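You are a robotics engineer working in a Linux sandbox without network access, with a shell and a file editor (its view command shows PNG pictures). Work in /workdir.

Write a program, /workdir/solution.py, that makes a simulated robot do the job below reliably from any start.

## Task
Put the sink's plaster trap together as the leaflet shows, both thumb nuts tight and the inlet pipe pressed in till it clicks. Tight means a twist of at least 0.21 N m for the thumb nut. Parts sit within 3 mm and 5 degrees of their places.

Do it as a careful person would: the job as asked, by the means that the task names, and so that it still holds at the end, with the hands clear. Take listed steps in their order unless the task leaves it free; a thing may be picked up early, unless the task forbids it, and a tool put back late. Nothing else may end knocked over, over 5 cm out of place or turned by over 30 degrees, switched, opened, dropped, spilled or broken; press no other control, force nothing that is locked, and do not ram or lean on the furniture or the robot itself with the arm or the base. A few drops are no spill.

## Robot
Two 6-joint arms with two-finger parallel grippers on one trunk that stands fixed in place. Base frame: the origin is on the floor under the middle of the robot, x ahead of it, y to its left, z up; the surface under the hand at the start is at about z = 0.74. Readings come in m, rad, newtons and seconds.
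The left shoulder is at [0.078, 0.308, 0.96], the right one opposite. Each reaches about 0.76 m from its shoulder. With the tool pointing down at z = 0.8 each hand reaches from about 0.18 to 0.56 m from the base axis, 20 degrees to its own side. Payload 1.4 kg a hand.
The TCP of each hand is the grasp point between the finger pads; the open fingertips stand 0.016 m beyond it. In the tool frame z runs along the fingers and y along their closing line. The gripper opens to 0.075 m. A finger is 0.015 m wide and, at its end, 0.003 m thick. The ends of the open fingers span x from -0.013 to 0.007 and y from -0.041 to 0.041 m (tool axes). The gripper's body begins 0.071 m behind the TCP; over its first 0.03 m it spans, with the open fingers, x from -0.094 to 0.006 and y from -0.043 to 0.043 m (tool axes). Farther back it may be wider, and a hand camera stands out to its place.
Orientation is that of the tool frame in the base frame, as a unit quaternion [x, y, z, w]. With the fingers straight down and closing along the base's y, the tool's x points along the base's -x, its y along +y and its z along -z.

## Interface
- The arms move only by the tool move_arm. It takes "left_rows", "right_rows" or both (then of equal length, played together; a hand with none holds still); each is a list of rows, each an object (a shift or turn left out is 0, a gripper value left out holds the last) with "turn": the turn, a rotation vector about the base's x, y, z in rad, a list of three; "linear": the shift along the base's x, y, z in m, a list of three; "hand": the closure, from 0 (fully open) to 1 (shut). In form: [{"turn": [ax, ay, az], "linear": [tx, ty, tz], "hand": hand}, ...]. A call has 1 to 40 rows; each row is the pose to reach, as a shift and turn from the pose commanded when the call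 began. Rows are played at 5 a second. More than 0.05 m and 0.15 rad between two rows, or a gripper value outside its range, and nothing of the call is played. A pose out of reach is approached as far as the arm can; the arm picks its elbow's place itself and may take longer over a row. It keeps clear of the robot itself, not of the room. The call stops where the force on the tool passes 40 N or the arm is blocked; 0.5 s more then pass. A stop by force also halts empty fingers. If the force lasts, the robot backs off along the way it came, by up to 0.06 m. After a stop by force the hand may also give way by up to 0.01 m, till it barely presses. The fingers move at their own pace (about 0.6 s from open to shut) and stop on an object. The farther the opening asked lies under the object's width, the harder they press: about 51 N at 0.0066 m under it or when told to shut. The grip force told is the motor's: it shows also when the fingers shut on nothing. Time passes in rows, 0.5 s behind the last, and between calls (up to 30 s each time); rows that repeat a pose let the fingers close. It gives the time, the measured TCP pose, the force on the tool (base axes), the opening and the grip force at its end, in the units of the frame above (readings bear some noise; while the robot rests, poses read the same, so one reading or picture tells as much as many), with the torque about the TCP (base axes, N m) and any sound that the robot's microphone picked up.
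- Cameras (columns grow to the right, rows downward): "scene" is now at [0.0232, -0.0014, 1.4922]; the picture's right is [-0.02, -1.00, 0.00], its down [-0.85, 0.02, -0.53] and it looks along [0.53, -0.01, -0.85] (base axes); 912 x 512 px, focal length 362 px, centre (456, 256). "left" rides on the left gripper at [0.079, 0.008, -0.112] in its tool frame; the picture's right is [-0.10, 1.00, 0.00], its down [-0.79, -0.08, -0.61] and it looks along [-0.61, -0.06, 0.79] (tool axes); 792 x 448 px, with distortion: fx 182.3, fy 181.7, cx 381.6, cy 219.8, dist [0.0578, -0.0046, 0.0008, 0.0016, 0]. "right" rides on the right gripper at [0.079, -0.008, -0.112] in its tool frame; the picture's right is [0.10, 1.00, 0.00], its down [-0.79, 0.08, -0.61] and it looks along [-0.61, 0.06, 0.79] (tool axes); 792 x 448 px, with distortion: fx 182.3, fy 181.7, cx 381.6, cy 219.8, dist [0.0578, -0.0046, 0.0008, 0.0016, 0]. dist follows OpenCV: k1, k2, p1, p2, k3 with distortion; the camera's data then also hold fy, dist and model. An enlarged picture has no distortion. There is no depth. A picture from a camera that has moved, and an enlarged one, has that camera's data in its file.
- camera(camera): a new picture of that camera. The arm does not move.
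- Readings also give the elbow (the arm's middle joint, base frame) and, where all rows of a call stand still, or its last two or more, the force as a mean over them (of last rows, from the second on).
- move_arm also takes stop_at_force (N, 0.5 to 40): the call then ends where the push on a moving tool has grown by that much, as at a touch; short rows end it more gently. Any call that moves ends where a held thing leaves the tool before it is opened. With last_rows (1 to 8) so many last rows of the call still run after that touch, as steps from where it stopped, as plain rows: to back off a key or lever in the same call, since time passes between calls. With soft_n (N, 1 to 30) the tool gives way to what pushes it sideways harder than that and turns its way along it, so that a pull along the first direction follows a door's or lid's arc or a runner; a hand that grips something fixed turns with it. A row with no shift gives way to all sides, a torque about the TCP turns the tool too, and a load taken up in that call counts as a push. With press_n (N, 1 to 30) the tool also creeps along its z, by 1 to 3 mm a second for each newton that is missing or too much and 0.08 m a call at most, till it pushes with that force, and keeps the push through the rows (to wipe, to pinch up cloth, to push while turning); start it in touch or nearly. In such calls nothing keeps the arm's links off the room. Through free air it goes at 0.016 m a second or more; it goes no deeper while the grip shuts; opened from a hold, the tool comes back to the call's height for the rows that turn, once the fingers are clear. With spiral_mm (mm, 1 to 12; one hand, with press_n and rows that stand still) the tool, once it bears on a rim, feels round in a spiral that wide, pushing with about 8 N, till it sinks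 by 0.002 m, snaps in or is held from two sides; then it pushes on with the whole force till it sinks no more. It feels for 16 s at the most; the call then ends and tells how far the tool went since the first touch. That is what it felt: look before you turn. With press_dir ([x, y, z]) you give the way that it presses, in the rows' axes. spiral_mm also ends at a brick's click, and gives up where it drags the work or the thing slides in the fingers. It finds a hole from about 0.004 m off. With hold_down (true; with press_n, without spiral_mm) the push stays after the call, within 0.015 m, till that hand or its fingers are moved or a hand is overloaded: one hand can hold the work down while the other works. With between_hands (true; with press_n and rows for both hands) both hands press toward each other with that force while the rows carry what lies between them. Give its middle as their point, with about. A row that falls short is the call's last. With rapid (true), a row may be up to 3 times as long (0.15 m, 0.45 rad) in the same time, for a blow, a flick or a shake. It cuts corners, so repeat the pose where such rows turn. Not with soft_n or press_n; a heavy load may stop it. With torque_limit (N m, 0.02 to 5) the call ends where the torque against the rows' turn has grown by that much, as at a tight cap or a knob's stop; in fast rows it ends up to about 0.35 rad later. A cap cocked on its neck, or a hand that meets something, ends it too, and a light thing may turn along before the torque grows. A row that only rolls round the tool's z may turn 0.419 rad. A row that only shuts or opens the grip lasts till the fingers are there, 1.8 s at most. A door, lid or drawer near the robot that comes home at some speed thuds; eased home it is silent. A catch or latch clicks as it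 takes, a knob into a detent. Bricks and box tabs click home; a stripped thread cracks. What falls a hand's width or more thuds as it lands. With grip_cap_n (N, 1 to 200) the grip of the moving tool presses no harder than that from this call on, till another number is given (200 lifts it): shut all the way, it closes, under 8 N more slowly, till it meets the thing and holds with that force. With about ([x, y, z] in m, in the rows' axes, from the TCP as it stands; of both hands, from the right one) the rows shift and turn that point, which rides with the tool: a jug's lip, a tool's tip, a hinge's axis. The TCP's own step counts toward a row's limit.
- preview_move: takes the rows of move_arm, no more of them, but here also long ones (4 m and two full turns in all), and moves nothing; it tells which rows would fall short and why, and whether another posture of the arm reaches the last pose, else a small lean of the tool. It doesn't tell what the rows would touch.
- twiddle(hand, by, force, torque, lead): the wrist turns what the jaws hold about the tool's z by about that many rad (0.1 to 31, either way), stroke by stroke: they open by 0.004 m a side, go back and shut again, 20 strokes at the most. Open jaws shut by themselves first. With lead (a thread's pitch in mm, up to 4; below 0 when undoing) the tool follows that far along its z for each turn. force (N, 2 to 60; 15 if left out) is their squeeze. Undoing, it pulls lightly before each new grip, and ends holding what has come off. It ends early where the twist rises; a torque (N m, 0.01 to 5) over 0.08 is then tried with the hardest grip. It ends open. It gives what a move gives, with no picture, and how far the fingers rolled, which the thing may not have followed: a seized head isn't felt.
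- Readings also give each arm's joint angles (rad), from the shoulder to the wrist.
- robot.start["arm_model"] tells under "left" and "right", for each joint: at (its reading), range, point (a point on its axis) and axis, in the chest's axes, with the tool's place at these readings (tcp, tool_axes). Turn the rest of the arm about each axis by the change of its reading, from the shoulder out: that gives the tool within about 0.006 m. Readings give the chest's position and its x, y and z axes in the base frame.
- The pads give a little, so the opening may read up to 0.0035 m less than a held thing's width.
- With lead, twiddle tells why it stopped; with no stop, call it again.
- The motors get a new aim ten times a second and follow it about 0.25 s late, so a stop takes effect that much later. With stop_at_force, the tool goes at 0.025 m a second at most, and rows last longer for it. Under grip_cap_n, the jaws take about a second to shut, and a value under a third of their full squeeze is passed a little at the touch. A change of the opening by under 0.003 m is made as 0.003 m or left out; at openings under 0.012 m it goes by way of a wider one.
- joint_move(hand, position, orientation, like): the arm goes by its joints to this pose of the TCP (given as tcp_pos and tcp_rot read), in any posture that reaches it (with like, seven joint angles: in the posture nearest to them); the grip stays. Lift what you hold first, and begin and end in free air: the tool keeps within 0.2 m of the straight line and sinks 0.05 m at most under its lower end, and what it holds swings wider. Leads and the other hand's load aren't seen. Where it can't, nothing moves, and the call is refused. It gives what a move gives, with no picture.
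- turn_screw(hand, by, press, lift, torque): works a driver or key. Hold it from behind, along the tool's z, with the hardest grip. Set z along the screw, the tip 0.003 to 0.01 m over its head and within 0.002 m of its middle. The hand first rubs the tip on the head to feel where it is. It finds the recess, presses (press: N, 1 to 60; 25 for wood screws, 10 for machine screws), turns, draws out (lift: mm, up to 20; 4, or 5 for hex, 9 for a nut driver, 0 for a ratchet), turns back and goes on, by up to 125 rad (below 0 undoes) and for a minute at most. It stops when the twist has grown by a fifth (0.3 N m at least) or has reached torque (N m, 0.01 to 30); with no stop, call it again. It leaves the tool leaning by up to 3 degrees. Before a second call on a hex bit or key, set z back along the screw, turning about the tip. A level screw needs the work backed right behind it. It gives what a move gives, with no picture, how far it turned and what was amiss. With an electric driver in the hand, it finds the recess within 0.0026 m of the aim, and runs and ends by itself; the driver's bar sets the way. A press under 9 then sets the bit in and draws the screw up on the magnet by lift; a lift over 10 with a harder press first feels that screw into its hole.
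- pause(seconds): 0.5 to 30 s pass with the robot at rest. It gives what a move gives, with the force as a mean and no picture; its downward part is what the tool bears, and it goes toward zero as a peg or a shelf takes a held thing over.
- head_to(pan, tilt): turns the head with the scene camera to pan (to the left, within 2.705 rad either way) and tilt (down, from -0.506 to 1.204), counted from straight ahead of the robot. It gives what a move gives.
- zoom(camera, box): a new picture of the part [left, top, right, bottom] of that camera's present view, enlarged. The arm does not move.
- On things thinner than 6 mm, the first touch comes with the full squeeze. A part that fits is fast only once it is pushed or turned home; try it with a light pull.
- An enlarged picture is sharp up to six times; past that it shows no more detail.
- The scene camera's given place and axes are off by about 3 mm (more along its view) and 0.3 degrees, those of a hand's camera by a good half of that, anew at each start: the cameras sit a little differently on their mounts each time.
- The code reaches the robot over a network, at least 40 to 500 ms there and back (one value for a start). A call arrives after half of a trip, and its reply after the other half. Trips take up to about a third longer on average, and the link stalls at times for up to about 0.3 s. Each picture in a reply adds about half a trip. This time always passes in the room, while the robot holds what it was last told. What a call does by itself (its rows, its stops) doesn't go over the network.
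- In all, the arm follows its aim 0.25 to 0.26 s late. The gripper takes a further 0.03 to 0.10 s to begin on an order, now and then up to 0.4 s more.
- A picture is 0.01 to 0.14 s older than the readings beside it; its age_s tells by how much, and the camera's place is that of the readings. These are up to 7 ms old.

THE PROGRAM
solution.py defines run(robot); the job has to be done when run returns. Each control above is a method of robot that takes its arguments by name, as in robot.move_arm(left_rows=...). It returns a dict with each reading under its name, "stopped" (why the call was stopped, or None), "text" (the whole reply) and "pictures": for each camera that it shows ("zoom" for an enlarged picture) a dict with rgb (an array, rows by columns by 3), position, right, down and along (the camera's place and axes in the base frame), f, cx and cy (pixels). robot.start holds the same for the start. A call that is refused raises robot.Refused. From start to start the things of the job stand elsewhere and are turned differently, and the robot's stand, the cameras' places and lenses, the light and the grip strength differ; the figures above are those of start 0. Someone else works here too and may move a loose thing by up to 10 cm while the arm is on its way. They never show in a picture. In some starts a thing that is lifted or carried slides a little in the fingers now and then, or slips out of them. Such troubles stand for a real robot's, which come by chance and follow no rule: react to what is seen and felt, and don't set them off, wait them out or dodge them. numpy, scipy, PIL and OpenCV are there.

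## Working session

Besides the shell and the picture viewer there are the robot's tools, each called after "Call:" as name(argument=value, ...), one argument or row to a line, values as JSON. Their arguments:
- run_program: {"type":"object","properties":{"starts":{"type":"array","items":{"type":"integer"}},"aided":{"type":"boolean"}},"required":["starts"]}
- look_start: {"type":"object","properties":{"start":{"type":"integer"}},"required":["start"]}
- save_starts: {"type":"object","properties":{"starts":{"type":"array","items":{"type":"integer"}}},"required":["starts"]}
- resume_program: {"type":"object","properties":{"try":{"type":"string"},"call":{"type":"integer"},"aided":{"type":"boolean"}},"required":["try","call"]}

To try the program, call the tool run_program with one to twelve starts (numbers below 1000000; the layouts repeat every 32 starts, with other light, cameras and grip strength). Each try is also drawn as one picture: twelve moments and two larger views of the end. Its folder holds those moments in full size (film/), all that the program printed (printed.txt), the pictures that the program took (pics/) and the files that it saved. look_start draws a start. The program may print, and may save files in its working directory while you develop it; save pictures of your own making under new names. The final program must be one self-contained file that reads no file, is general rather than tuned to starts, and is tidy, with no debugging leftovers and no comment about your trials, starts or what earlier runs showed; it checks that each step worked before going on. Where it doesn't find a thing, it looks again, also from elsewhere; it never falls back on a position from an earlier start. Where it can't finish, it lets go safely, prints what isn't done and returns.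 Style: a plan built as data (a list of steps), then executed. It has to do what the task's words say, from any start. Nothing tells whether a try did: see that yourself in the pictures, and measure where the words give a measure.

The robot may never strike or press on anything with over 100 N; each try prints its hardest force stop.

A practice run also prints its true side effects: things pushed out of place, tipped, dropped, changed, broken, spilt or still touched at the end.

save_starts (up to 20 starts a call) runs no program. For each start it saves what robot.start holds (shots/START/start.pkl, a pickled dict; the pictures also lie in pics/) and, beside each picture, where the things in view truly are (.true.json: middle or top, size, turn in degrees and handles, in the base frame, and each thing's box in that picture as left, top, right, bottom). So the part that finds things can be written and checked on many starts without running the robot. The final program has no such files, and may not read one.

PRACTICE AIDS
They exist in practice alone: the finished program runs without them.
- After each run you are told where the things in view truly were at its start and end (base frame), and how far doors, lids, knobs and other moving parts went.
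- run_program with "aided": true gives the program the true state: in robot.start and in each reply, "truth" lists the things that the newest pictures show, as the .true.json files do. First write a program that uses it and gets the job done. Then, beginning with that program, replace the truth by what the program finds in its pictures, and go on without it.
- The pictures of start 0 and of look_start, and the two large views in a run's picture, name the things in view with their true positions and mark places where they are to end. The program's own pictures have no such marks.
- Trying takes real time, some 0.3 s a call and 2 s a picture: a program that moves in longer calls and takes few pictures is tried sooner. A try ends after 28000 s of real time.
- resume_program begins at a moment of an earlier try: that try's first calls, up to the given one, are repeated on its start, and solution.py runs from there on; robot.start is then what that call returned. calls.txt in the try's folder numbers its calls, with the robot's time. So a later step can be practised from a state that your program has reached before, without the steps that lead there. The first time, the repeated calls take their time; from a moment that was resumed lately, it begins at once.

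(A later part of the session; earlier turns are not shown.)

```bash
cd /workdir; cat src/f_world.py
```

```text
# ---------------------------------------------------------------- the room

WORK_AREA = ((0.17, -0.45), (0.85, 0.4))
MIDDLE = on_table(0.45, 0)
SEEN, FOUND = 0.25, 0.33


def turned(rest, step, upto=360):
    return [spin(Z, angle * DEG) @ rest for angle in np.arange(0, upto, step)]


def lying(shape, tilt):
    """The pose of a shape that lies over the table's origin, with its z tilted that far towards x."""
    T = spin(Y, tilt)
    T = shifted(T, -apply(T, shape.middle) * (1, 1, 0))
    return shifted(T, -Z * apply(T, shape.cloud(MM * 2))[:, 2].min())


def loose(shift, turn):
    """Deviations of a thing on the table that may be off by so many mm and degrees."""
    return spread((shift, shift, 0.2), (0.1, 0.1, turn))


def gripped(shift, turn):
    """Deviations of a thing between the pads, which leave it free only in their plane."""
    return spread((shift, 0.5, shift), (1, turn, 1))


class World:
    """The robot, and all that its cameras have told about itself and the things before it.

    Places are those that the scene camera sees, once it has been levelled on the table.
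    """

    def __init__(self, robot):
        self.robot, self.belief = robot, Belief()
        self.belief.forget("scene camera", spread((0, 0, 6), (0.35, 0.35, 0)))
        self.belief.forget("base", spread((8, 8, 1), (0.02, 0.02, 0.3)))
        self.arms = {side: Arm(self, side) for side in SIDES}
        self.lenses = {name: {**picture, "rgb": None, "size": np.array(picture["rgb"].shape[1::-1])}
                       for name, picture in robot.start["pictures"].items()}
        self.mounts = {name: View(name, picture).reported for name, picture in robot.start["pictures"].items()}
        for side, arm in self.arms.items():
            self.mounts[side] = inv(arm.reported) @ self.mounts[side]
        self.parts, self.sounds = [], []
        self.table = self.clutter = None

        upright = np.eye(4)
        self.tank = self.add("tank", tank_shape(), turned(upright, 5))
        self.lid = self.add("lid", lid_shape(), turned(upright, 5))
        self.weirs = [self.add(colour + " weir", weir_shape(colour), turned(pose(Z * RACK_FLOOR * MM), 6, 180))
                      for colour in SLOTS]
        self.basket = self.add("basket", basket_shape(), [upright] + turned(lying(basket_shape(), 87 * DEG), 12))
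        self.nuts = [self.add(name, nut_shape(), [upright]) for name in ("first nut", "second nut")]
        self.pipe = self.add("pipe", pipe_shape(), [upright, lying(pipe_shape(), np.pi)]
                             + turned(lying(pipe_shape(), 83 * DEG), 12))
        self.loose_parts = list(self.parts)
        self.rack = self.add("rack", rack_shape(), [])
        self.leaflet = self.add("leaflet", leaflet_shape(), [])

    def add(self, name, shape, rests):
        self.parts.append(Part(self.belief, name, shape, np.array(rests)))
        return self.parts[-1]

    def known(self, but=()):
        return [part for part in self.parts if part.known() and part not in but]

    def call(self, name, **arguments):
        reply = getattr(self.robot, name)(**arguments)
        self.sounds += re.findall("[a-z]+", str(reply.get("heard") or ""))
        if "t" in reply:
            for arm in self.arms.values():
                arm.read(reply)
        return reply

    # ---- pictures

    def camera_pose(self, camera, reported):
        error = twist(self.belief[camera + " camera"])
        if camera in self.arms:
            arm = self.arms[camera]
            return arm.pose() @ inv(arm.reported) @ reported @ error
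        return MIDDLE @ error @ inv(MIDDLE) @ reported

    def turn_head(self, pan, tilt):
        self.call("head_to", pan=pan, tilt=tilt)
        self.mounts["scene"] = self.wide_view().reported

    def wide_view(self):
        return View("scene", self.call("camera", camera="scene")["pictures"]["scene"])

    def picture(self, camera, points, margin=0.012):
        """An enlarged picture of the points and a margin round them."""
        lens, mount = self.lenses[camera], self.mounts[camera]
        T = self.camera_pose(camera, self.arms[camera].reported @ mount if camera in self.arms else mount)
        p = apply(inv(T), points)
        rays = np.clip(p[:, :2] / np.maximum(p[:, 2:], 0.03), -2, 2)
        rays *= 1 + lens.get("dist", [0])[0] * (rays ** 2).sum(1, keepdims=True)
        pixels = np.clip(rays * lens["f"] + (lens["cx"], lens["cy"]), 0, lens["size"])
        extent = np.ptp(pixels, axis=0) + 2 * margin * lens["f"] / max(p[:, 2].mean(), 0.05)
        half = lens["size"] / 2 * np.clip((extent / lens["size"]).max(), 1 / 6, 0.8)
        middle = np.clip((pixels.min(0) + pixels.max(0)) / 2, half, lens["size"] - half)
        box = np.r_[middle - half, middle + half].round(1).tolist()
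        return View(camera, self.call("zoom", camera=camera, box=box)["pictures"]["zoom"])

    def hider(self, view, but=()):
        """A test of which points, given in the camera's frame, lie behind known things or the arms."""
        solids = [(part.shape, part.pose()) for part in self.known(but)]
        for side, arm in self.arms.items():
            *frames, tool = arm.links(arm.joints())
            solids.append((hand_shape(round(arm.opening / MM), side != view.camera), tool))
            solids += [] if side == view.camera else zip(LINK_SHAPES, frames)
        camera = self.camera_pose(view.camera, view.reported)
        solids = [(shape, inv(T) @ camera) for shape, T in solids]
        return lambda points: np.any([shape.hides(apply(T, points), T[:3, 3]) for shape, T in solids], 0)

    def prediction(self, view, part):
        """The part's pose before the camera as a function of the belief, and the blocks it depends on."""
        names = [view.camera + " camera"] + part.blocks()
        names += self.arms[view.camera].blocks() if view.camera in self.arms else []
        return lambda: inv(self.camera_pose(view.camera, view.reported)) @ part.pose(), list(dict.fromkeys(names))

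    def fit(self, view, part):
        predict, names = self.prediction(view, part)
        covariance = 1.5 * self.belief.uncertainty(predict, names) + np.diag(spread(0.3, 0.15) ** 2)
        return fit_edges(view, part.shape, predict(), covariance, self.hider(view, [part]))

    def measure(self, view, part):
        """Learn from the part's edges in a picture, allowing that it has moved a little.
        True if it shows, False if it does not, None if its place is hidden."""
        fit = self.fit(view, part)
        if fit is None or fit.shown < 0.2:
            return None
        root, kept = part.root(), self.belief.covariance
        for width in (1, 2.5) if part is not self.rack else ():
            if fit.support > (0.5 if width == 1 else FOUND):
                break
            self.belief.covariance = kept.copy()
            self.belief.doubt(root.name, width * (gripped(4, 6) if root.parent else loose(5, 4)))
            wider = self.fit(view, part)
            if wider and wider.shown > 0.2 and wider.support > max(SEEN, fit.support) + 0.06 * width:
                fit, kept = wider, self.belief.covariance
        self.belief.covariance = kept
        if fit.support > SEEN:
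            self.belief.learn(*self.prediction(view, part), fit)
        return bool(fit.support > SEEN)

    def look(self, camera, parts, points=None, margin=0.012):
        """Measure parts in one picture of them, or of the given points; returns those that show."""
        if points is None:
            points = np.vstack([apply(part.pose(), part.shape.cloud(0.02)) for part in parts])
        view = self.picture(camera, points, margin)
        return [part for part in parts if self.measure(view, part)]

    # ---- finding things

    def overview(self):
        (near, right), (far, left) = WORK_AREA
        return self.picture("scene", np.array(list(product((near, far), (right, left), (TABLE,)))))

    def explained(self, view, part, T):
        """Whether known things stand where the part would be at T, or would hide it."""
        marks = apply(inv(self.camera_pose(view.camera, view.reported)) @ T, np.vstack(list(part.shape.marks.values())))
        foot = apply(T, part.shape.middle) * (1, 1, 0) + Z * (TABLE + MM)
        others = [(other.shape, inv(other.pose())) for other in self.known([self.rack])]
        return self.hider(view)(marks).mean() > 0.85 or any(
            shape.hides(apply(back, [foot]), apply(back, foot + Z))[0] for shape, back in others)

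    def face(self, part):
        """What shows of a part: of the closed tank, that is the lid."""
        return self.lid if self.lid.parent is part else part

    def adopt(self, view, part, T, fit):
        """Take a part to be where a fit has shown it."""
        part.put(T, loose(30, 20))
        self.belief.learn(*self.prediction(view, self.face(part)), fit)

    def find(self, search, part):
        """Try the likeliest poses in close pictures and keep the best, if any bears out."""
        part.lose()
        face, best = self.face(part), None
        offset = np.eye(4) if face is part else face.relative()
        candidates = [(score, T) for score, T in search.candidates(face.shape, part.rests @ offset, 14)
                      if not self.explained(search.view, face, T)][:4]
        for score, T in candidates:
            if best and (score < 0.7 * candidates[0][0] or (best[2].support > 0.48 and part.shape.symmetry > 1)):
                break
            part.put(T @ inv(offset), loose(search.cell / MM, 4))
            view = self.picture(search.view.camera, apply(T, face.shape.cloud(0.02)), 0.02)
            fit = self.fit(view, face)
            if fit and fit.shown > 0.25 and fit.support > (best[2].support if best else FOUND):
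                best = view, part.pose(), fit
        part.lose()
        if best:
            self.adopt(best[0], part, *best[1:])

    def search(self, view, region=WORK_AREA, cell=3 * MM):
        return Search(view, self.camera_pose(view.camera, view.reported), region, cell)

    def find_fixtures(self, wide_view):
        """The rack is where the weirs stand in it, and the leaflet stands behind the tank."""
        weirs = [weir for weir in self.weirs if weir.known()]
        T = on_table(*np.mean([weir.middle() for weir in weirs], 0)[:2], yaw_of(weirs[0].pose()))
        self.rack.put(T, loose(3, 1))
        view = self.picture("scene", apply(T, self.rack.shape.cloud(0.02)), 0.05)
        fit = self.fit(view, self.rack)
        if fit and fit.support > SEEN:
            self.adopt(view, self.rack, T, fit)
        behind = apply(self.tank.pose(), Y * 0.16)[:2]
        self.leaflet.rests = np.array([spin(Z, yaw_of(self.tank.pose()) + turn * DEG) @ spin(X, -LEAFLET_LEAN)
                                       for turn in range(-27, 28, 3)])
        self.find(self.search(wide_view, (behind - 0.135, behind + 0.135), 6 * MM), self.leaflet)

    def locate(self, view, parts):
        """Check loose parts in a picture, and search it for those that are not where they were."""
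        missing = [part for part in parts if not part.known() or self.measure(view, self.face(part)) is False]
        for part in missing:
            part.lose()
        search = missing and self.search(view)
        for part in missing:
            self.find(search, part)

    def find_table(self, view):
        """The table top: a rectangle square to the rack, grown from round the parts till it meets an edge."""
        frame = on_table(0, 0, yaw_of(self.rack.pose()))
        feet = apply(inv(frame), np.vstack([apply(part.pose(), part.shape.cloud(0.02)) for part in self.known()]))
        feet = feet[feet[:, 2] < 0.02, :2]
        bounds = np.array([feet.min(0), feet.max(0)])
        image, C = view.balanced(), inv(self.camera_pose(view.camera, view.reported)) @ frame
        grown = bounds.copy()
        for end, axis in product((0, 1), repeat=2):
            out = bounds[end, axis] + np.arange(-0.014, 0.15, 0.002) * (2 * end - 1)
            points = np.zeros((len(out), 120, 3))
            points[..., axis], points[..., 1 - axis] = out[:, None], np.linspace(*bounds[:, 1 - axis], 120)
            pixels = view.pixels(C, points).astype(np.float32)
            colours = cv2.remap(image, pixels, None, cv2.INTER_LINEAR, borderMode=cv2.BORDER_REPLICATE)
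            step = np.percentile(np.abs(colours[3:] - colours[:-3]).max(2), 40, axis=1)
            unseen = view.shows(pixels[3:]).mean(1) < 0.5
            grown[end, axis] = out[np.append((step > 0.03) | unseen, True).argmax()]
        self.table = frame, grown

    def on_top(self, points, margin=0.0):
        frame, (low, high) = self.table
        p = apply(inv(frame), points)[..., :2]
        return ((p > low + margin) & (p < high - margin)).all(-1)

    def find_clutter(self, view):
        """Spots of the table on which the picture shows something that is not a known part."""
        grid = np.stack(np.meshgrid(*(np.arange(low, high, 4 * MM) for low, high in zip(*WORK_AREA)),
                                    TABLE, indexing="ij"), -1)[:, :, 0]
        image = view.balanced()
        odd = (np.ptp(image, axis=2) > 0.2) | (image.max(2) < 0.35) | (view.slopes()[0] > 0.8)
        C = inv(self.camera_pose(view.camera, view.reported))
        odd = cv2.remap(cv2.blur(odd.astype(np.float32), (4, 4)), view.pixels(C, grid).astype(np.float32),
                        None, cv2.INTER_LINEAR) > 0.5
        odd &= self.on_top(grid, 0.012)
        near = ndimage.binary_dilation(odd, iterations=3)
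        known = np.zeros_like(odd)
        known[near] = self.hider(view)(apply(C, grid[near]))
        self.clutter = grid[ndimage.binary_opening(odd & ~ndimage.binary_dilation(known, iterations=3), np.ones((2, 2)))]

    def take_stock(self):
        """With the arms out of the way, bring the places of all loose things up to date."""
        view = self.overview()
        parts = [part for part in self.loose_parts if part.parent is None]
        if self.table is None:
            self.locate(view, [self.tank])
            self.locate(view, self.weirs)
            if not self.tank.known() or not any(weir.known() for weir in self.weirs):
                raise Trouble("the tank or the weirs are not to be seen")
            self.find_fixtures(self.wide_view())
            parts = [part for part in parts if not part.known()]
        self.locate(view, parts)
        if self.table is None:
            self.find_table(view)
        self.find_clutter(view)
```

```bash
cd /workdir; cat src/g_plan.py
```

```text
# ---------------------------------------------------------------- ways to hold the parts

PAD = np.array([-2, 0, 8]) * MM
RELEASE_PLAY = 9 * MM


def hold_at(point, heading, lean):
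    """The tool with its pads at a point (mm): pointing down, leaned towards x, then turned about z."""
    return pose(np.array(point) * MM) @ spin(Z, heading * DEG) @ spin(Y, np.pi - lean * DEG) @ pose(-PAD)


@dataclass
class Grasp:
    """Tool poses in the part's frame: where the fingers shut, and where they then hold it. They come
    with so much play, and askew by so many degrees."""
    take: np.ndarray
    hold: np.ndarray
    play: float
    skew: float
    cost: float


def grasp(point, heading, lean, cost=0.0, skew=0):
    return Grasp(hold_at(point, heading + skew, lean), hold_at(point, heading, lean), 0.04 if abs(skew) > 10 else 0.02,
                 abs(skew), cost + min((lean / 50) ** 2, 1) + (skew / 15) ** 2)


@dataclass
class Handling:
    """The grasps of a part, its width in them, its lift off the table and the poses it is set down in."""
    grasps: list
    width: float
    lift: float
    stands: list = field(default_factory=list)

    def each(self, name):
        return np.array([getattr(grasp, name) for grasp in self.grasps])


def weir_handling(colour):
    """By the middle of the top edge, or, from afar, by a corner and askew."""
    top = WEIR_HEIGHTS[colour]
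    return Handling([grasp((0, 0, top - 9), 90, lean) for lean in range(-40, 41, 10)]
                    + [grasp((0, -40, top - depth), 90, lean, 5 - depth / 3, skew) for depth, lean, skew
                       in product((6, 9), (40, 50, 57, 63, 66, 69), range(-51, 52, 3))], 5 * MM, 0.1)


def handlings():
    upright = [np.eye(4)]
    nut = Handling([grasp((0, 0, 11.5), 0, lean) for lean in (-30, -15, 0, 15, 25, 32, 38, 44, 50)],
                   28 * MM, 0.045, upright)
    return {
        **{colour + " weir": weir_handling(colour) for colour in SLOTS},
        "tank": Handling([grasp((0, y, 79), heading, lean) for y, heading, lean
                          in product((-68, 68), (90, 270), range(-50, 51, 10))], 29 * MM, 0.045),
        "lid": Handling([grasp((x, 0, 17), heading, lean, (x / 40) ** 2) for x, heading, lean
                         in product((-12, 2, 18, 33), (0, 180), range(-45, 46, 15))],
                        14.5 * MM, 0.05, turned(np.eye(4), 30)),
        "basket": Handling([grasp((0, 0, 68), 0, lean) for lean in range(-100, 101, 10)], 48 * MM, 0.07,
                           upright * 4 + turned(lying(basket_shape(), 87 * DEG), 30)),
        "first nut": nut,
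        "second nut": nut,
        "pipe": Handling([grasp((0, 0, 52), 0, lean) for lean in range(-100, 101, 10)], 42 * MM, 0.06,
                         upright * 4 + turned(lying(pipe_shape(), 83 * DEG), 30)),
    }


# ---------------------------------------------------------------- obstacles and reach

def shortage(value, least, ample):
    """A cost that grows from 0 to 1 as a value falls from ample to least, and is infinite below."""
    share = np.maximum(ample - value, 0) / (ample - least)
    return np.where(share > 1, np.inf, share ** 2)


def reach_cost(arm, tools, rise):
    """How hard it is for the arm to be at the tool poses and that far above them."""
    costs = []
    for height in (0, rise):
        _, spare, room = arm.reach(shifted(tools, Z * height))
        costs.append(2 * shortage(spare, 3 * MM, 0.035) + 2 * shortage(room, 0.08, 0.35))
    radius = np.linalg.norm(tools[..., :2, 3] - arm.links(PARK)[0, :2, 3], axis=-1)
    return np.maximum(*costs) + shortage(radius, 0.15, 0.22) + 0.3 * radius


def surface(part, T=None, coarse=False):
    """Points on a part where it is, or at the given poses."""
    step = 2.5 * part.shape.step if coarse else 0.6 * part.shape.step
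    return apply(part.pose() if T is None else T, part.shape.cloud(step))


class Terrain:
    """The heights of the things on the table, each widened by a few margins."""

    CELL, CORNER, CELLS = 2 * MM, np.array([-0.1, -0.8]), np.array([560, 800])
    MARGINS = np.array([2, 6, 12, 24]) * MM

    def __init__(self, *clouds):
        points = np.vstack(clouds)
        heights = np.zeros(self.CELLS, np.float32)
        np.maximum.at(heights.ravel(), self.index(points), points[:, 2])
        discs = [cv2.getStructuringElement(cv2.MORPH_ELLIPSE, (size, size))
                 for size in 2 * np.rint(self.MARGINS / self.CELL).astype(int) + 1]
        self.levels = [cv2.dilate(heights, disc).ravel() + np.float32(0.7 * margin)
                       for disc, margin in zip(discs, self.MARGINS)]

    def index(self, points):
        row, column = (np.clip((points[..., k] - self.CORNER[k]) / self.CELL, 0, self.CELLS[k] - 1).astype(np.int32)
                       for k in (0, 1))
        return row * self.CELLS[1] + column

    def cost(self, poses, points, prices, above_table=-1.0):
        """For a cloud at each of the poses, the price of the widest margin that it keeps (or of none)."""
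        kept = []
        for batch in np.array_split(poses.astype(np.float32), len(poses) // 500 + 1):
            p = np.swapaxes(batch[:, :3, :3] @ points.T.astype(np.float32) + batch[:, :3, 3:], 1, 2)
            cells, z = self.index(p), p[..., 2]
            kept.append(sum((z > level[cells]).all(1) for level in self.levels) * (z.min(1) > TABLE + above_table))
        return np.array(prices, float)[np.concatenate(kept)]

    def hand_cost(self, tools, opening):
        opening = round(opening / MM)
        cost = self.cost(tools, finger_points(opening), (np.inf, 1.5, 0.3, 0, 0), 0.5 * MM)
        free = np.isfinite(cost)
        lowest = apply(tools[free], palm_points(opening))[..., 2].min(1, initial=np.inf)
        cost[free] += (self.cost(tools[free], palm_points(opening), (np.inf, np.inf, 2.5, 0.6, 0))
                       + 2 * shortage(lowest - TABLE, 0, 0.018))
        return cost

    def arm_cost(self, arm, q, opening):
        *frames, tools = arm.links(q)
        cost = self.hand_cost(tools, opening)
        for shape, poses in zip(LINK_SHAPES[1:], frames[1:]):
            free = np.isfinite(cost)
            cost[free] += self.cost(poses[free], shape.cloud(0.036), (np.inf, np.inf, np.inf, 1, 0))
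        return cost

    def grasp_cost(self, arm, tools, opening, rise):
        """The cost of reach and of tight spots for an array of tool poses."""
        cost = reach_cost(arm, tools, rise)
        free = np.isfinite(cost)
        cost[free] += self.arm_cost(arm, arm.reach(tools[free])[0], opening)
        return cost


# ---------------------------------------------------------------- routes

HOP_COST, DRAG_COST = 3.0, 3.0


@dataclass(eq=False)
class Step:
    """A part, its seat in the tank's frame and the skill that fastens it. Steps with one number may go in
    any order. Heights count from the seat: the part comes down from hover, meets its guides at mouth
    and is well in them at inside. It may be let go at any of the drops."""
    number: int
    name: str
    part: Part
    seat: np.ndarray
    hover: float
    mouth: float
    inside: float
    fasten: str = "lower"
    most_lean: float = 50 * DEG
    drops: tuple = (0.0,)

    def off(self):
        """How far the part, which is on the tank, is beside its seat, above it and turned from it."""
        T = self.part.relative()
        shift = apply(T, self.part.shape.middle) - apply(self.seat, self.part.shape.middle)
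        return np.hypot(*shift[:2]), shift[2], self.part.shape.turn_between(self.seat, T)

    def entered(self):
        if not isinstance(self.part.parent, Part):
            return False
        aside, above, turn = self.off()
        return aside < 4 * MM and above < self.inside and turn < 5 * DEG


@dataclass
class Hop:
    """One carry. Its goal is on the table or, with a step, in the tank's frame."""
    arm: Arm
    part: Part
    grasp: Grasp
    goal: np.ndarray
    step: Step = None


def variants(part, poses):
    """The poses with each of the turns that make no difference to the part."""
    count = part.shape.symmetry
    return poses[..., None, :, :] @ spin(Z, np.arange(count) * 2 * np.pi / count)


class Planner:
    """Chooses arms, grasps, resting places and paths."""

    def __init__(self, world):
        self.world, self.arms, self.tank = world, list(world.arms.values()), world.tank
        self.handlings = handlings()

    def terrain(self, but=()):
        held = [arm.held for arm in self.arms]
        return Terrain(self.world.clutter + Z * 0.04, *map(surface, self.world.known([*but, *held])))

    def table(self, terrain, part, poses, taking, rise):
        """Costs by arm, pose, grasp and variant of taking the part at, or bringing it to, the poses."""
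        handling = self.handlings[part.name]
        tools = variants(part, poses)[:, None] @ handling.each("take" if taking else "hold")[:, None]
        plays = handling.each("play") if taking else np.full(len(handling.grasps), RELEASE_PLAY)
        costs = np.empty((2, *tools.shape[:3]))
        for play in set(plays):
            costs[:, :, plays == play] = [terrain.grasp_cost(arm, tools[:, plays == play], handling.width + play, rise)
                                          for arm in self.arms]
        return costs + taking * handling.each("cost")[:, None]

    def take_costs(self, part, without=()):
        """By arm, grasp and variant, for the part where it is. A full hand can only keep what it has."""
        handling = self.handlings[part.name]
        costs = self.table(self.terrain(without), part, part.pose()[None], True, handling.lift)[:, 0]
        costs[[bool(arm.held) or part.parent in self.arms for arm in self.arms]] = np.inf
        if part.parent in self.arms:
            unlike = np.abs(handling.each("hold") @ part.relative() - np.eye(4)).sum((1, 2))
            costs[self.arms.index(part.parent), unlike.argmin()] = 0
        return costs

    def easiest_first(self, steps):
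        """Sort the steps that are due by how well their parts can be taken."""
        due = [step for step in steps if step.number == steps[0].number]
        steps[:len(due)] = sorted(due, key=lambda step: self.take_costs(step.part).min() if step.part.known() else np.inf)

    def movable(self, steps):
        return [step for step in steps
                if step.part.known() and step.part.parent is None and self.handlings[step.part.name].stands]

    def seat_costs(self, step, places):
        """By arm, place of the tank, grasp and variant; also the poses of the variants in the tank's frame."""
        handling, tank = self.handlings[step.part.name], self.tank.pose()
        drops = np.repeat(step.drops, step.part.shape.symmetry)
        seats = shifted(np.tile(variants(step.part, step.seat), (len(step.drops), 1, 1)), drops[:, None] * Z)
        holds, which = np.unique(handling.each("hold").round(9), axis=0, return_inverse=True)
        tools = seats @ holds[:, None]
        own = self.terrain([part for part in self.world.parts if part.root() is not self.tank or part is step.part])
        base = own.hand_cost((tank @ tools).reshape(-1, 4, 4), handling.width + RELEASE_PLAY).reshape(tools.shape[:2])
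        base += drops / 0.02
        base[tilt_of(tools @ spin(Y, np.pi)) > step.most_lean + DEG] = np.inf
        free = np.isfinite(base)
        rise = (step.hover - np.broadcast_to(drops, base.shape)[free])[:, None]
        rolls = (-90, 0, 90) if step.fasten == "screw" else (0,)
        costs = np.full((2, len(places), *base.shape), np.inf)
        for arm, cost in zip(self.arms, costs):
            cost[:, free] = base[free] + np.max(
                [reach_cost(arm, places[:, None] @ tools[free] @ spin(Z, roll * DEG), rise) for roll in rolls], 0)
        return costs[:, :, which.ravel()], seats

    def spots(self, terrain, part):
        """Poses in which the part can be set down clear of everything, and their costs."""
        grid = product(np.arange(0.21, 0.62, 0.025), np.arange(-0.35, 0.36, 0.035), self.handlings[part.name].stands)
        poses = np.array([shifted(T, (x, y, TABLE)) for x, y, T in grid]).reshape(-1, 4, 4)
        cloud = surface(part, np.eye(4), coarse=True)
        cost = terrain.cost(poses, cloud, (np.inf, np.inf, np.inf, 1, 0))
        cost[~self.world.on_top(apply(poses, np.clip(cloud, -0.07, 0.07) * (1, 0.7, 1)), 0.012).all(1)] = np.inf
        free = np.random.default_rng(0).permutation(np.flatnonzero(np.isfinite(cost)))[:500]
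        return poses[free], cost[free]

    def route(self, step, place=None, swept=None):
        """The first hop of the cheapest chain of carries that seats the part. With a place for the tank
        and the points that it sweeps on its way there, the part waits clear of those."""
        part, handling = step.part, self.handlings[step.part.name]
        terrain, take = self.terrain(but=[part]), self.take_costs(part)
        seat, seats = self.seat_costs(step, (self.tank.pose() if place is None else place)[None])
        seat = seat[:, 0]
        if place is None:
            tools = self.tank.pose() @ seats @ handling.each("hold")[:, None]
            for arm, cost in zip(self.arms, seat):
                free = np.isfinite(cost)
                cost[free] += terrain.arm_cost(arm, arm.reach(tools[free])[0], handling.width + RELEASE_PLAY) / 2
        chains = [] if swept is not None else [(seat, seats, step)]
        if handling.stands and not step.entered() and (not chains or (take.min(2) + seat.min(2)).min() > HOP_COST):
            spots, spot_costs = self.spots(terrain, part)
            give = self.table(terrain, part, spots, False, handling.lift) + spot_costs[:, None, None]
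            again = give.min(3) + handling.each("cost") + HOP_COST
            to_go = seat.min(2)
            extra = 0 if swept is None else Terrain(swept).cost(
                spots, surface(part, np.eye(4), coarse=True), (np.inf, np.inf, np.inf, 3, 0))
            for _ in range(2 * bool(len(spots))):
                resting = (again + to_go[:, None]).min((0, 2)) + extra
                onward = (give + resting[:, None, None]).swapaxes(1, 2).reshape(*to_go.shape, -1)
                chains.append((onward, variants(part, spots).reshape(-1, 4, 4), None))
                to_go, extra = onward.min(2), 0
        totals = np.array([take.min(2) + costs.min(2) for costs, _, _ in chains])
        if not np.isfinite(totals).any():
            raise Trouble(f"there is no way to bring the {part.name} to its place")
        chain, a, g = np.unravel_index(totals.argmin(), totals.shape)
        (costs, goals, seating), chosen = chains[chain], handling.grasps[g]
        chosen = replace(chosen, take=variants(part, np.eye(4))[take[a, g].argmin()] @ chosen.take)
        return Hop(self.arms[a], part, chosen, goals[costs[a, g].argmin()], seating)

    def step_costs(self, step, places):
        """What a step would cost with the tank at each of the places."""
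        take = np.full((2, 1), HOP_COST) if not step.part.known() else self.take_costs(step.part).min(2)
        if self.handlings[step.part.name].stands:
            take = np.minimum(take, take.min() + HOP_COST + self.handlings[step.part.name].each("cost"))
        return (self.seat_costs(step, places)[0].min(3) + take[:, None]).min((0, 2))

    def drag(self, steps):
        """A hop that brings the tank to where the steps are easiest, or one that clears its way there;
        None if it is best left where it is."""
        world, here = self.world, self.tank.pose()
        if self.step_costs(steps[0], here[None])[0] < HOP_COST:
            return None
        grid = product(np.arange(0.28, 0.58, 0.025), np.arange(-0.24, 0.25, 0.03), np.arange(-60, 61, 15) * DEG)
        places = np.array([here] + [on_table(x, y, yaw_of(here) + turn) for x, y, turn in grid])
        cloud = surface(self.tank, np.eye(4), coarse=True)
        places = places[world.on_top(apply(places, cloud[cloud[:, 2] < MM]), 0.012).all(1)
                        | (np.arange(len(places)) == 0)]
        ways = np.array([[between(here, T, share) for share in (0.2, 0.4, 0.6, 0.8, 1)] for T in places])
        movable = self.movable(steps)
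        fixed = self.terrain([step.part for step in movable] + [part for part in world.parts if part.root() is self.tank])
        cost = fixed.cost(ways.reshape(-1, 4, 4), cloud, (np.inf, np.inf, 3, 1, 0)).reshape(-1, 5).max(1)
        cost[0] = 0
        places, ways, cost = (a[np.isfinite(cost)] for a in (places, ways, cost))
        pull = self.table(fixed, self.tank, places, False, 0.045)[..., 0] + self.take_costs(self.tank)[:, None, :, 0]
        blocked = np.array([Terrain(surface(step.part)).cost(ways.reshape(-1, 4, 4), cloud, (1, 1, 1, 0, 0))
                            .reshape(-1, 5).max(1) for step in movable]).reshape(-1, len(places))
        cost += DRAG_COST + pull.min((0, 2)) + HOP_COST * blocked.sum(0)
        cost[0] = 0
        free = np.isfinite(cost)
        cost[free] += self.step_costs(steps[0], places[free])
        free = np.isfinite(cost)
        for step in steps[1:]:
            later = np.minimum(self.step_costs(step, places[free]), 100)
            cost[free] += np.minimum(later, later.min(initial=100) + 2 * DRAG_COST)
        best = cost.argmin()
        if best == 0:
            return None
        if blocked[:, best].any():
            swept = np.vstack([surface(self.tank, between(here, places[best], share)) for share in np.linspace(0, 1, 9)])
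            return self.route(movable[blocked[:, best].argmax()], places[best], swept)
        a, g = np.unravel_index(pull[:, best].argmin(), pull[:, best].shape)
        return Hop(self.arms[a], self.tank, self.handlings["tank"].grasps[g], places[best])

    def make_room(self, steps):
        """A hop that takes away what keeps the hands from the first step's part; None if nothing does."""
        part, movable = steps[0].part, self.movable(steps[1:])
        now = self.take_costs(part)
        if now.min() < HOP_COST:
            return None
        costs = self.take_costs(part, [step.part for step in movable])
        a, g, variant = np.unravel_index(costs.argmin(), costs.shape)
        if not costs.min() + HOP_COST < now[a].min():
            return None
        tool = variants(part, part.pose())[variant] @ self.handlings[part.name].grasps[g].take
        hand = apply(tool, hand_shape(60, True).cloud(5 * MM))
        nearest = min(movable, key=lambda step: distance.cdist(surface(step.part, coarse=True), hand).min())
        return self.route(nearest, self.tank.pose(), hand[hand[:, 2] < TABLE + 0.1])

    def next_hop(self, steps):
        return self.make_room(steps) or self.drag(steps) or self.route(steps[0])

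    def path(self, arm, goal, opening):
        """Joint angles to pass through to get to the goal with a wide berth."""
        terrain, start = self.terrain(), arm.joints()

        def detours(q):
            above, spare, room = arm.reach(np.array([shifted(arm.links(q)[3], Z * up) for up in (0.05, 0.12)]))
            raised = list(above[(spare > 3 * MM) & (room > 0.03)])
            return [[]] + [[via] for via in raised] + [
                before + [tucked(q)] for before in [[]] + [[via] for via in raised]]

        def leg_cost(a, b):
            length = gap(forward(arm.side, a), forward(arm.side, b))[0] + 0.15 * np.abs(b - a).max()
            q = np.linspace(a, b, int(length / 0.012) + 2)
            tools, width = arm.links(q)[3], round(opening / MM)
            clouds = [finger_points(width)] + ([surface(arm.held, arm.held.relative(), True)] if arm.held else [])
            tight = terrain.arm_cost(arm, q, opening) + sum(
                terrain.cost(tools, cloud, (np.inf, 8, 3, 0.5, 0), 0.01) for cloud in clouds)
            return length * (1 + 4 * np.minimum(tight, 1000).mean()) + 0.05, np.isfinite(tight[1:]).all()

        best, legs = (np.inf, None), {}
        for out, back in product(detours(start), detours(goal)):
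            points = [start, *out, *back[::-1], goal]
                key = a.tobytes() + b.tobytes()
                legs[key] = legs.get(key) or leg_cost(a, b)
            costs, free = zip(*(legs[a.tobytes() + b.tobytes()] for a, b in zip(points, points[1:])))
            if all(free) and sum(costs) < best[0]:
                best = sum(costs), points[1:]
        if best[1] is None:
            raise Trouble(f"the {arm.side} arm finds no free way")
        return best[1]


def assembly(world):
    """The plan: the steps of the leaflet, in its order."""
    def at(x=0, y=0, z=0):
        return pose(np.array([x, y, z]) * MM)

    lid_top = RIM + LID_THICKNESS
    return [
        *(Step(1, f"slide the {weir.name} into its slots", weir, at(x=slot, z=FLOOR), 0.105, 0.08, 0.07,
               most_lean=70 * DEG, drops=(0, 0.015, 0.03, 0.045)) for weir, slot in zip(world.weirs, SLOTS.values())),
        Step(2, "stand the basket in its ring", world.basket, at(x=INLET_X, z=FLOOR), 0.105, 0.0094, 0.003),
        Step(3, "put the lid on", world.lid, at(z=RIM), 0.045, 0.02, 0.01),
        *(Step(4, f"tighten the {nut.name}", nut, at(y=y, z=lid_top), 0.045, 0.016, 0.009, "screw", 0)
          for nut, y in zip(world.nuts, (-STUD_Y, STUD_Y))),
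        Step(5, "press the inlet pipe in", world.pipe, at(x=INLET_X, z=lid_top + 1), 0.045, 0.015, 0.006,
             "press", 20 * DEG),
    ]
```

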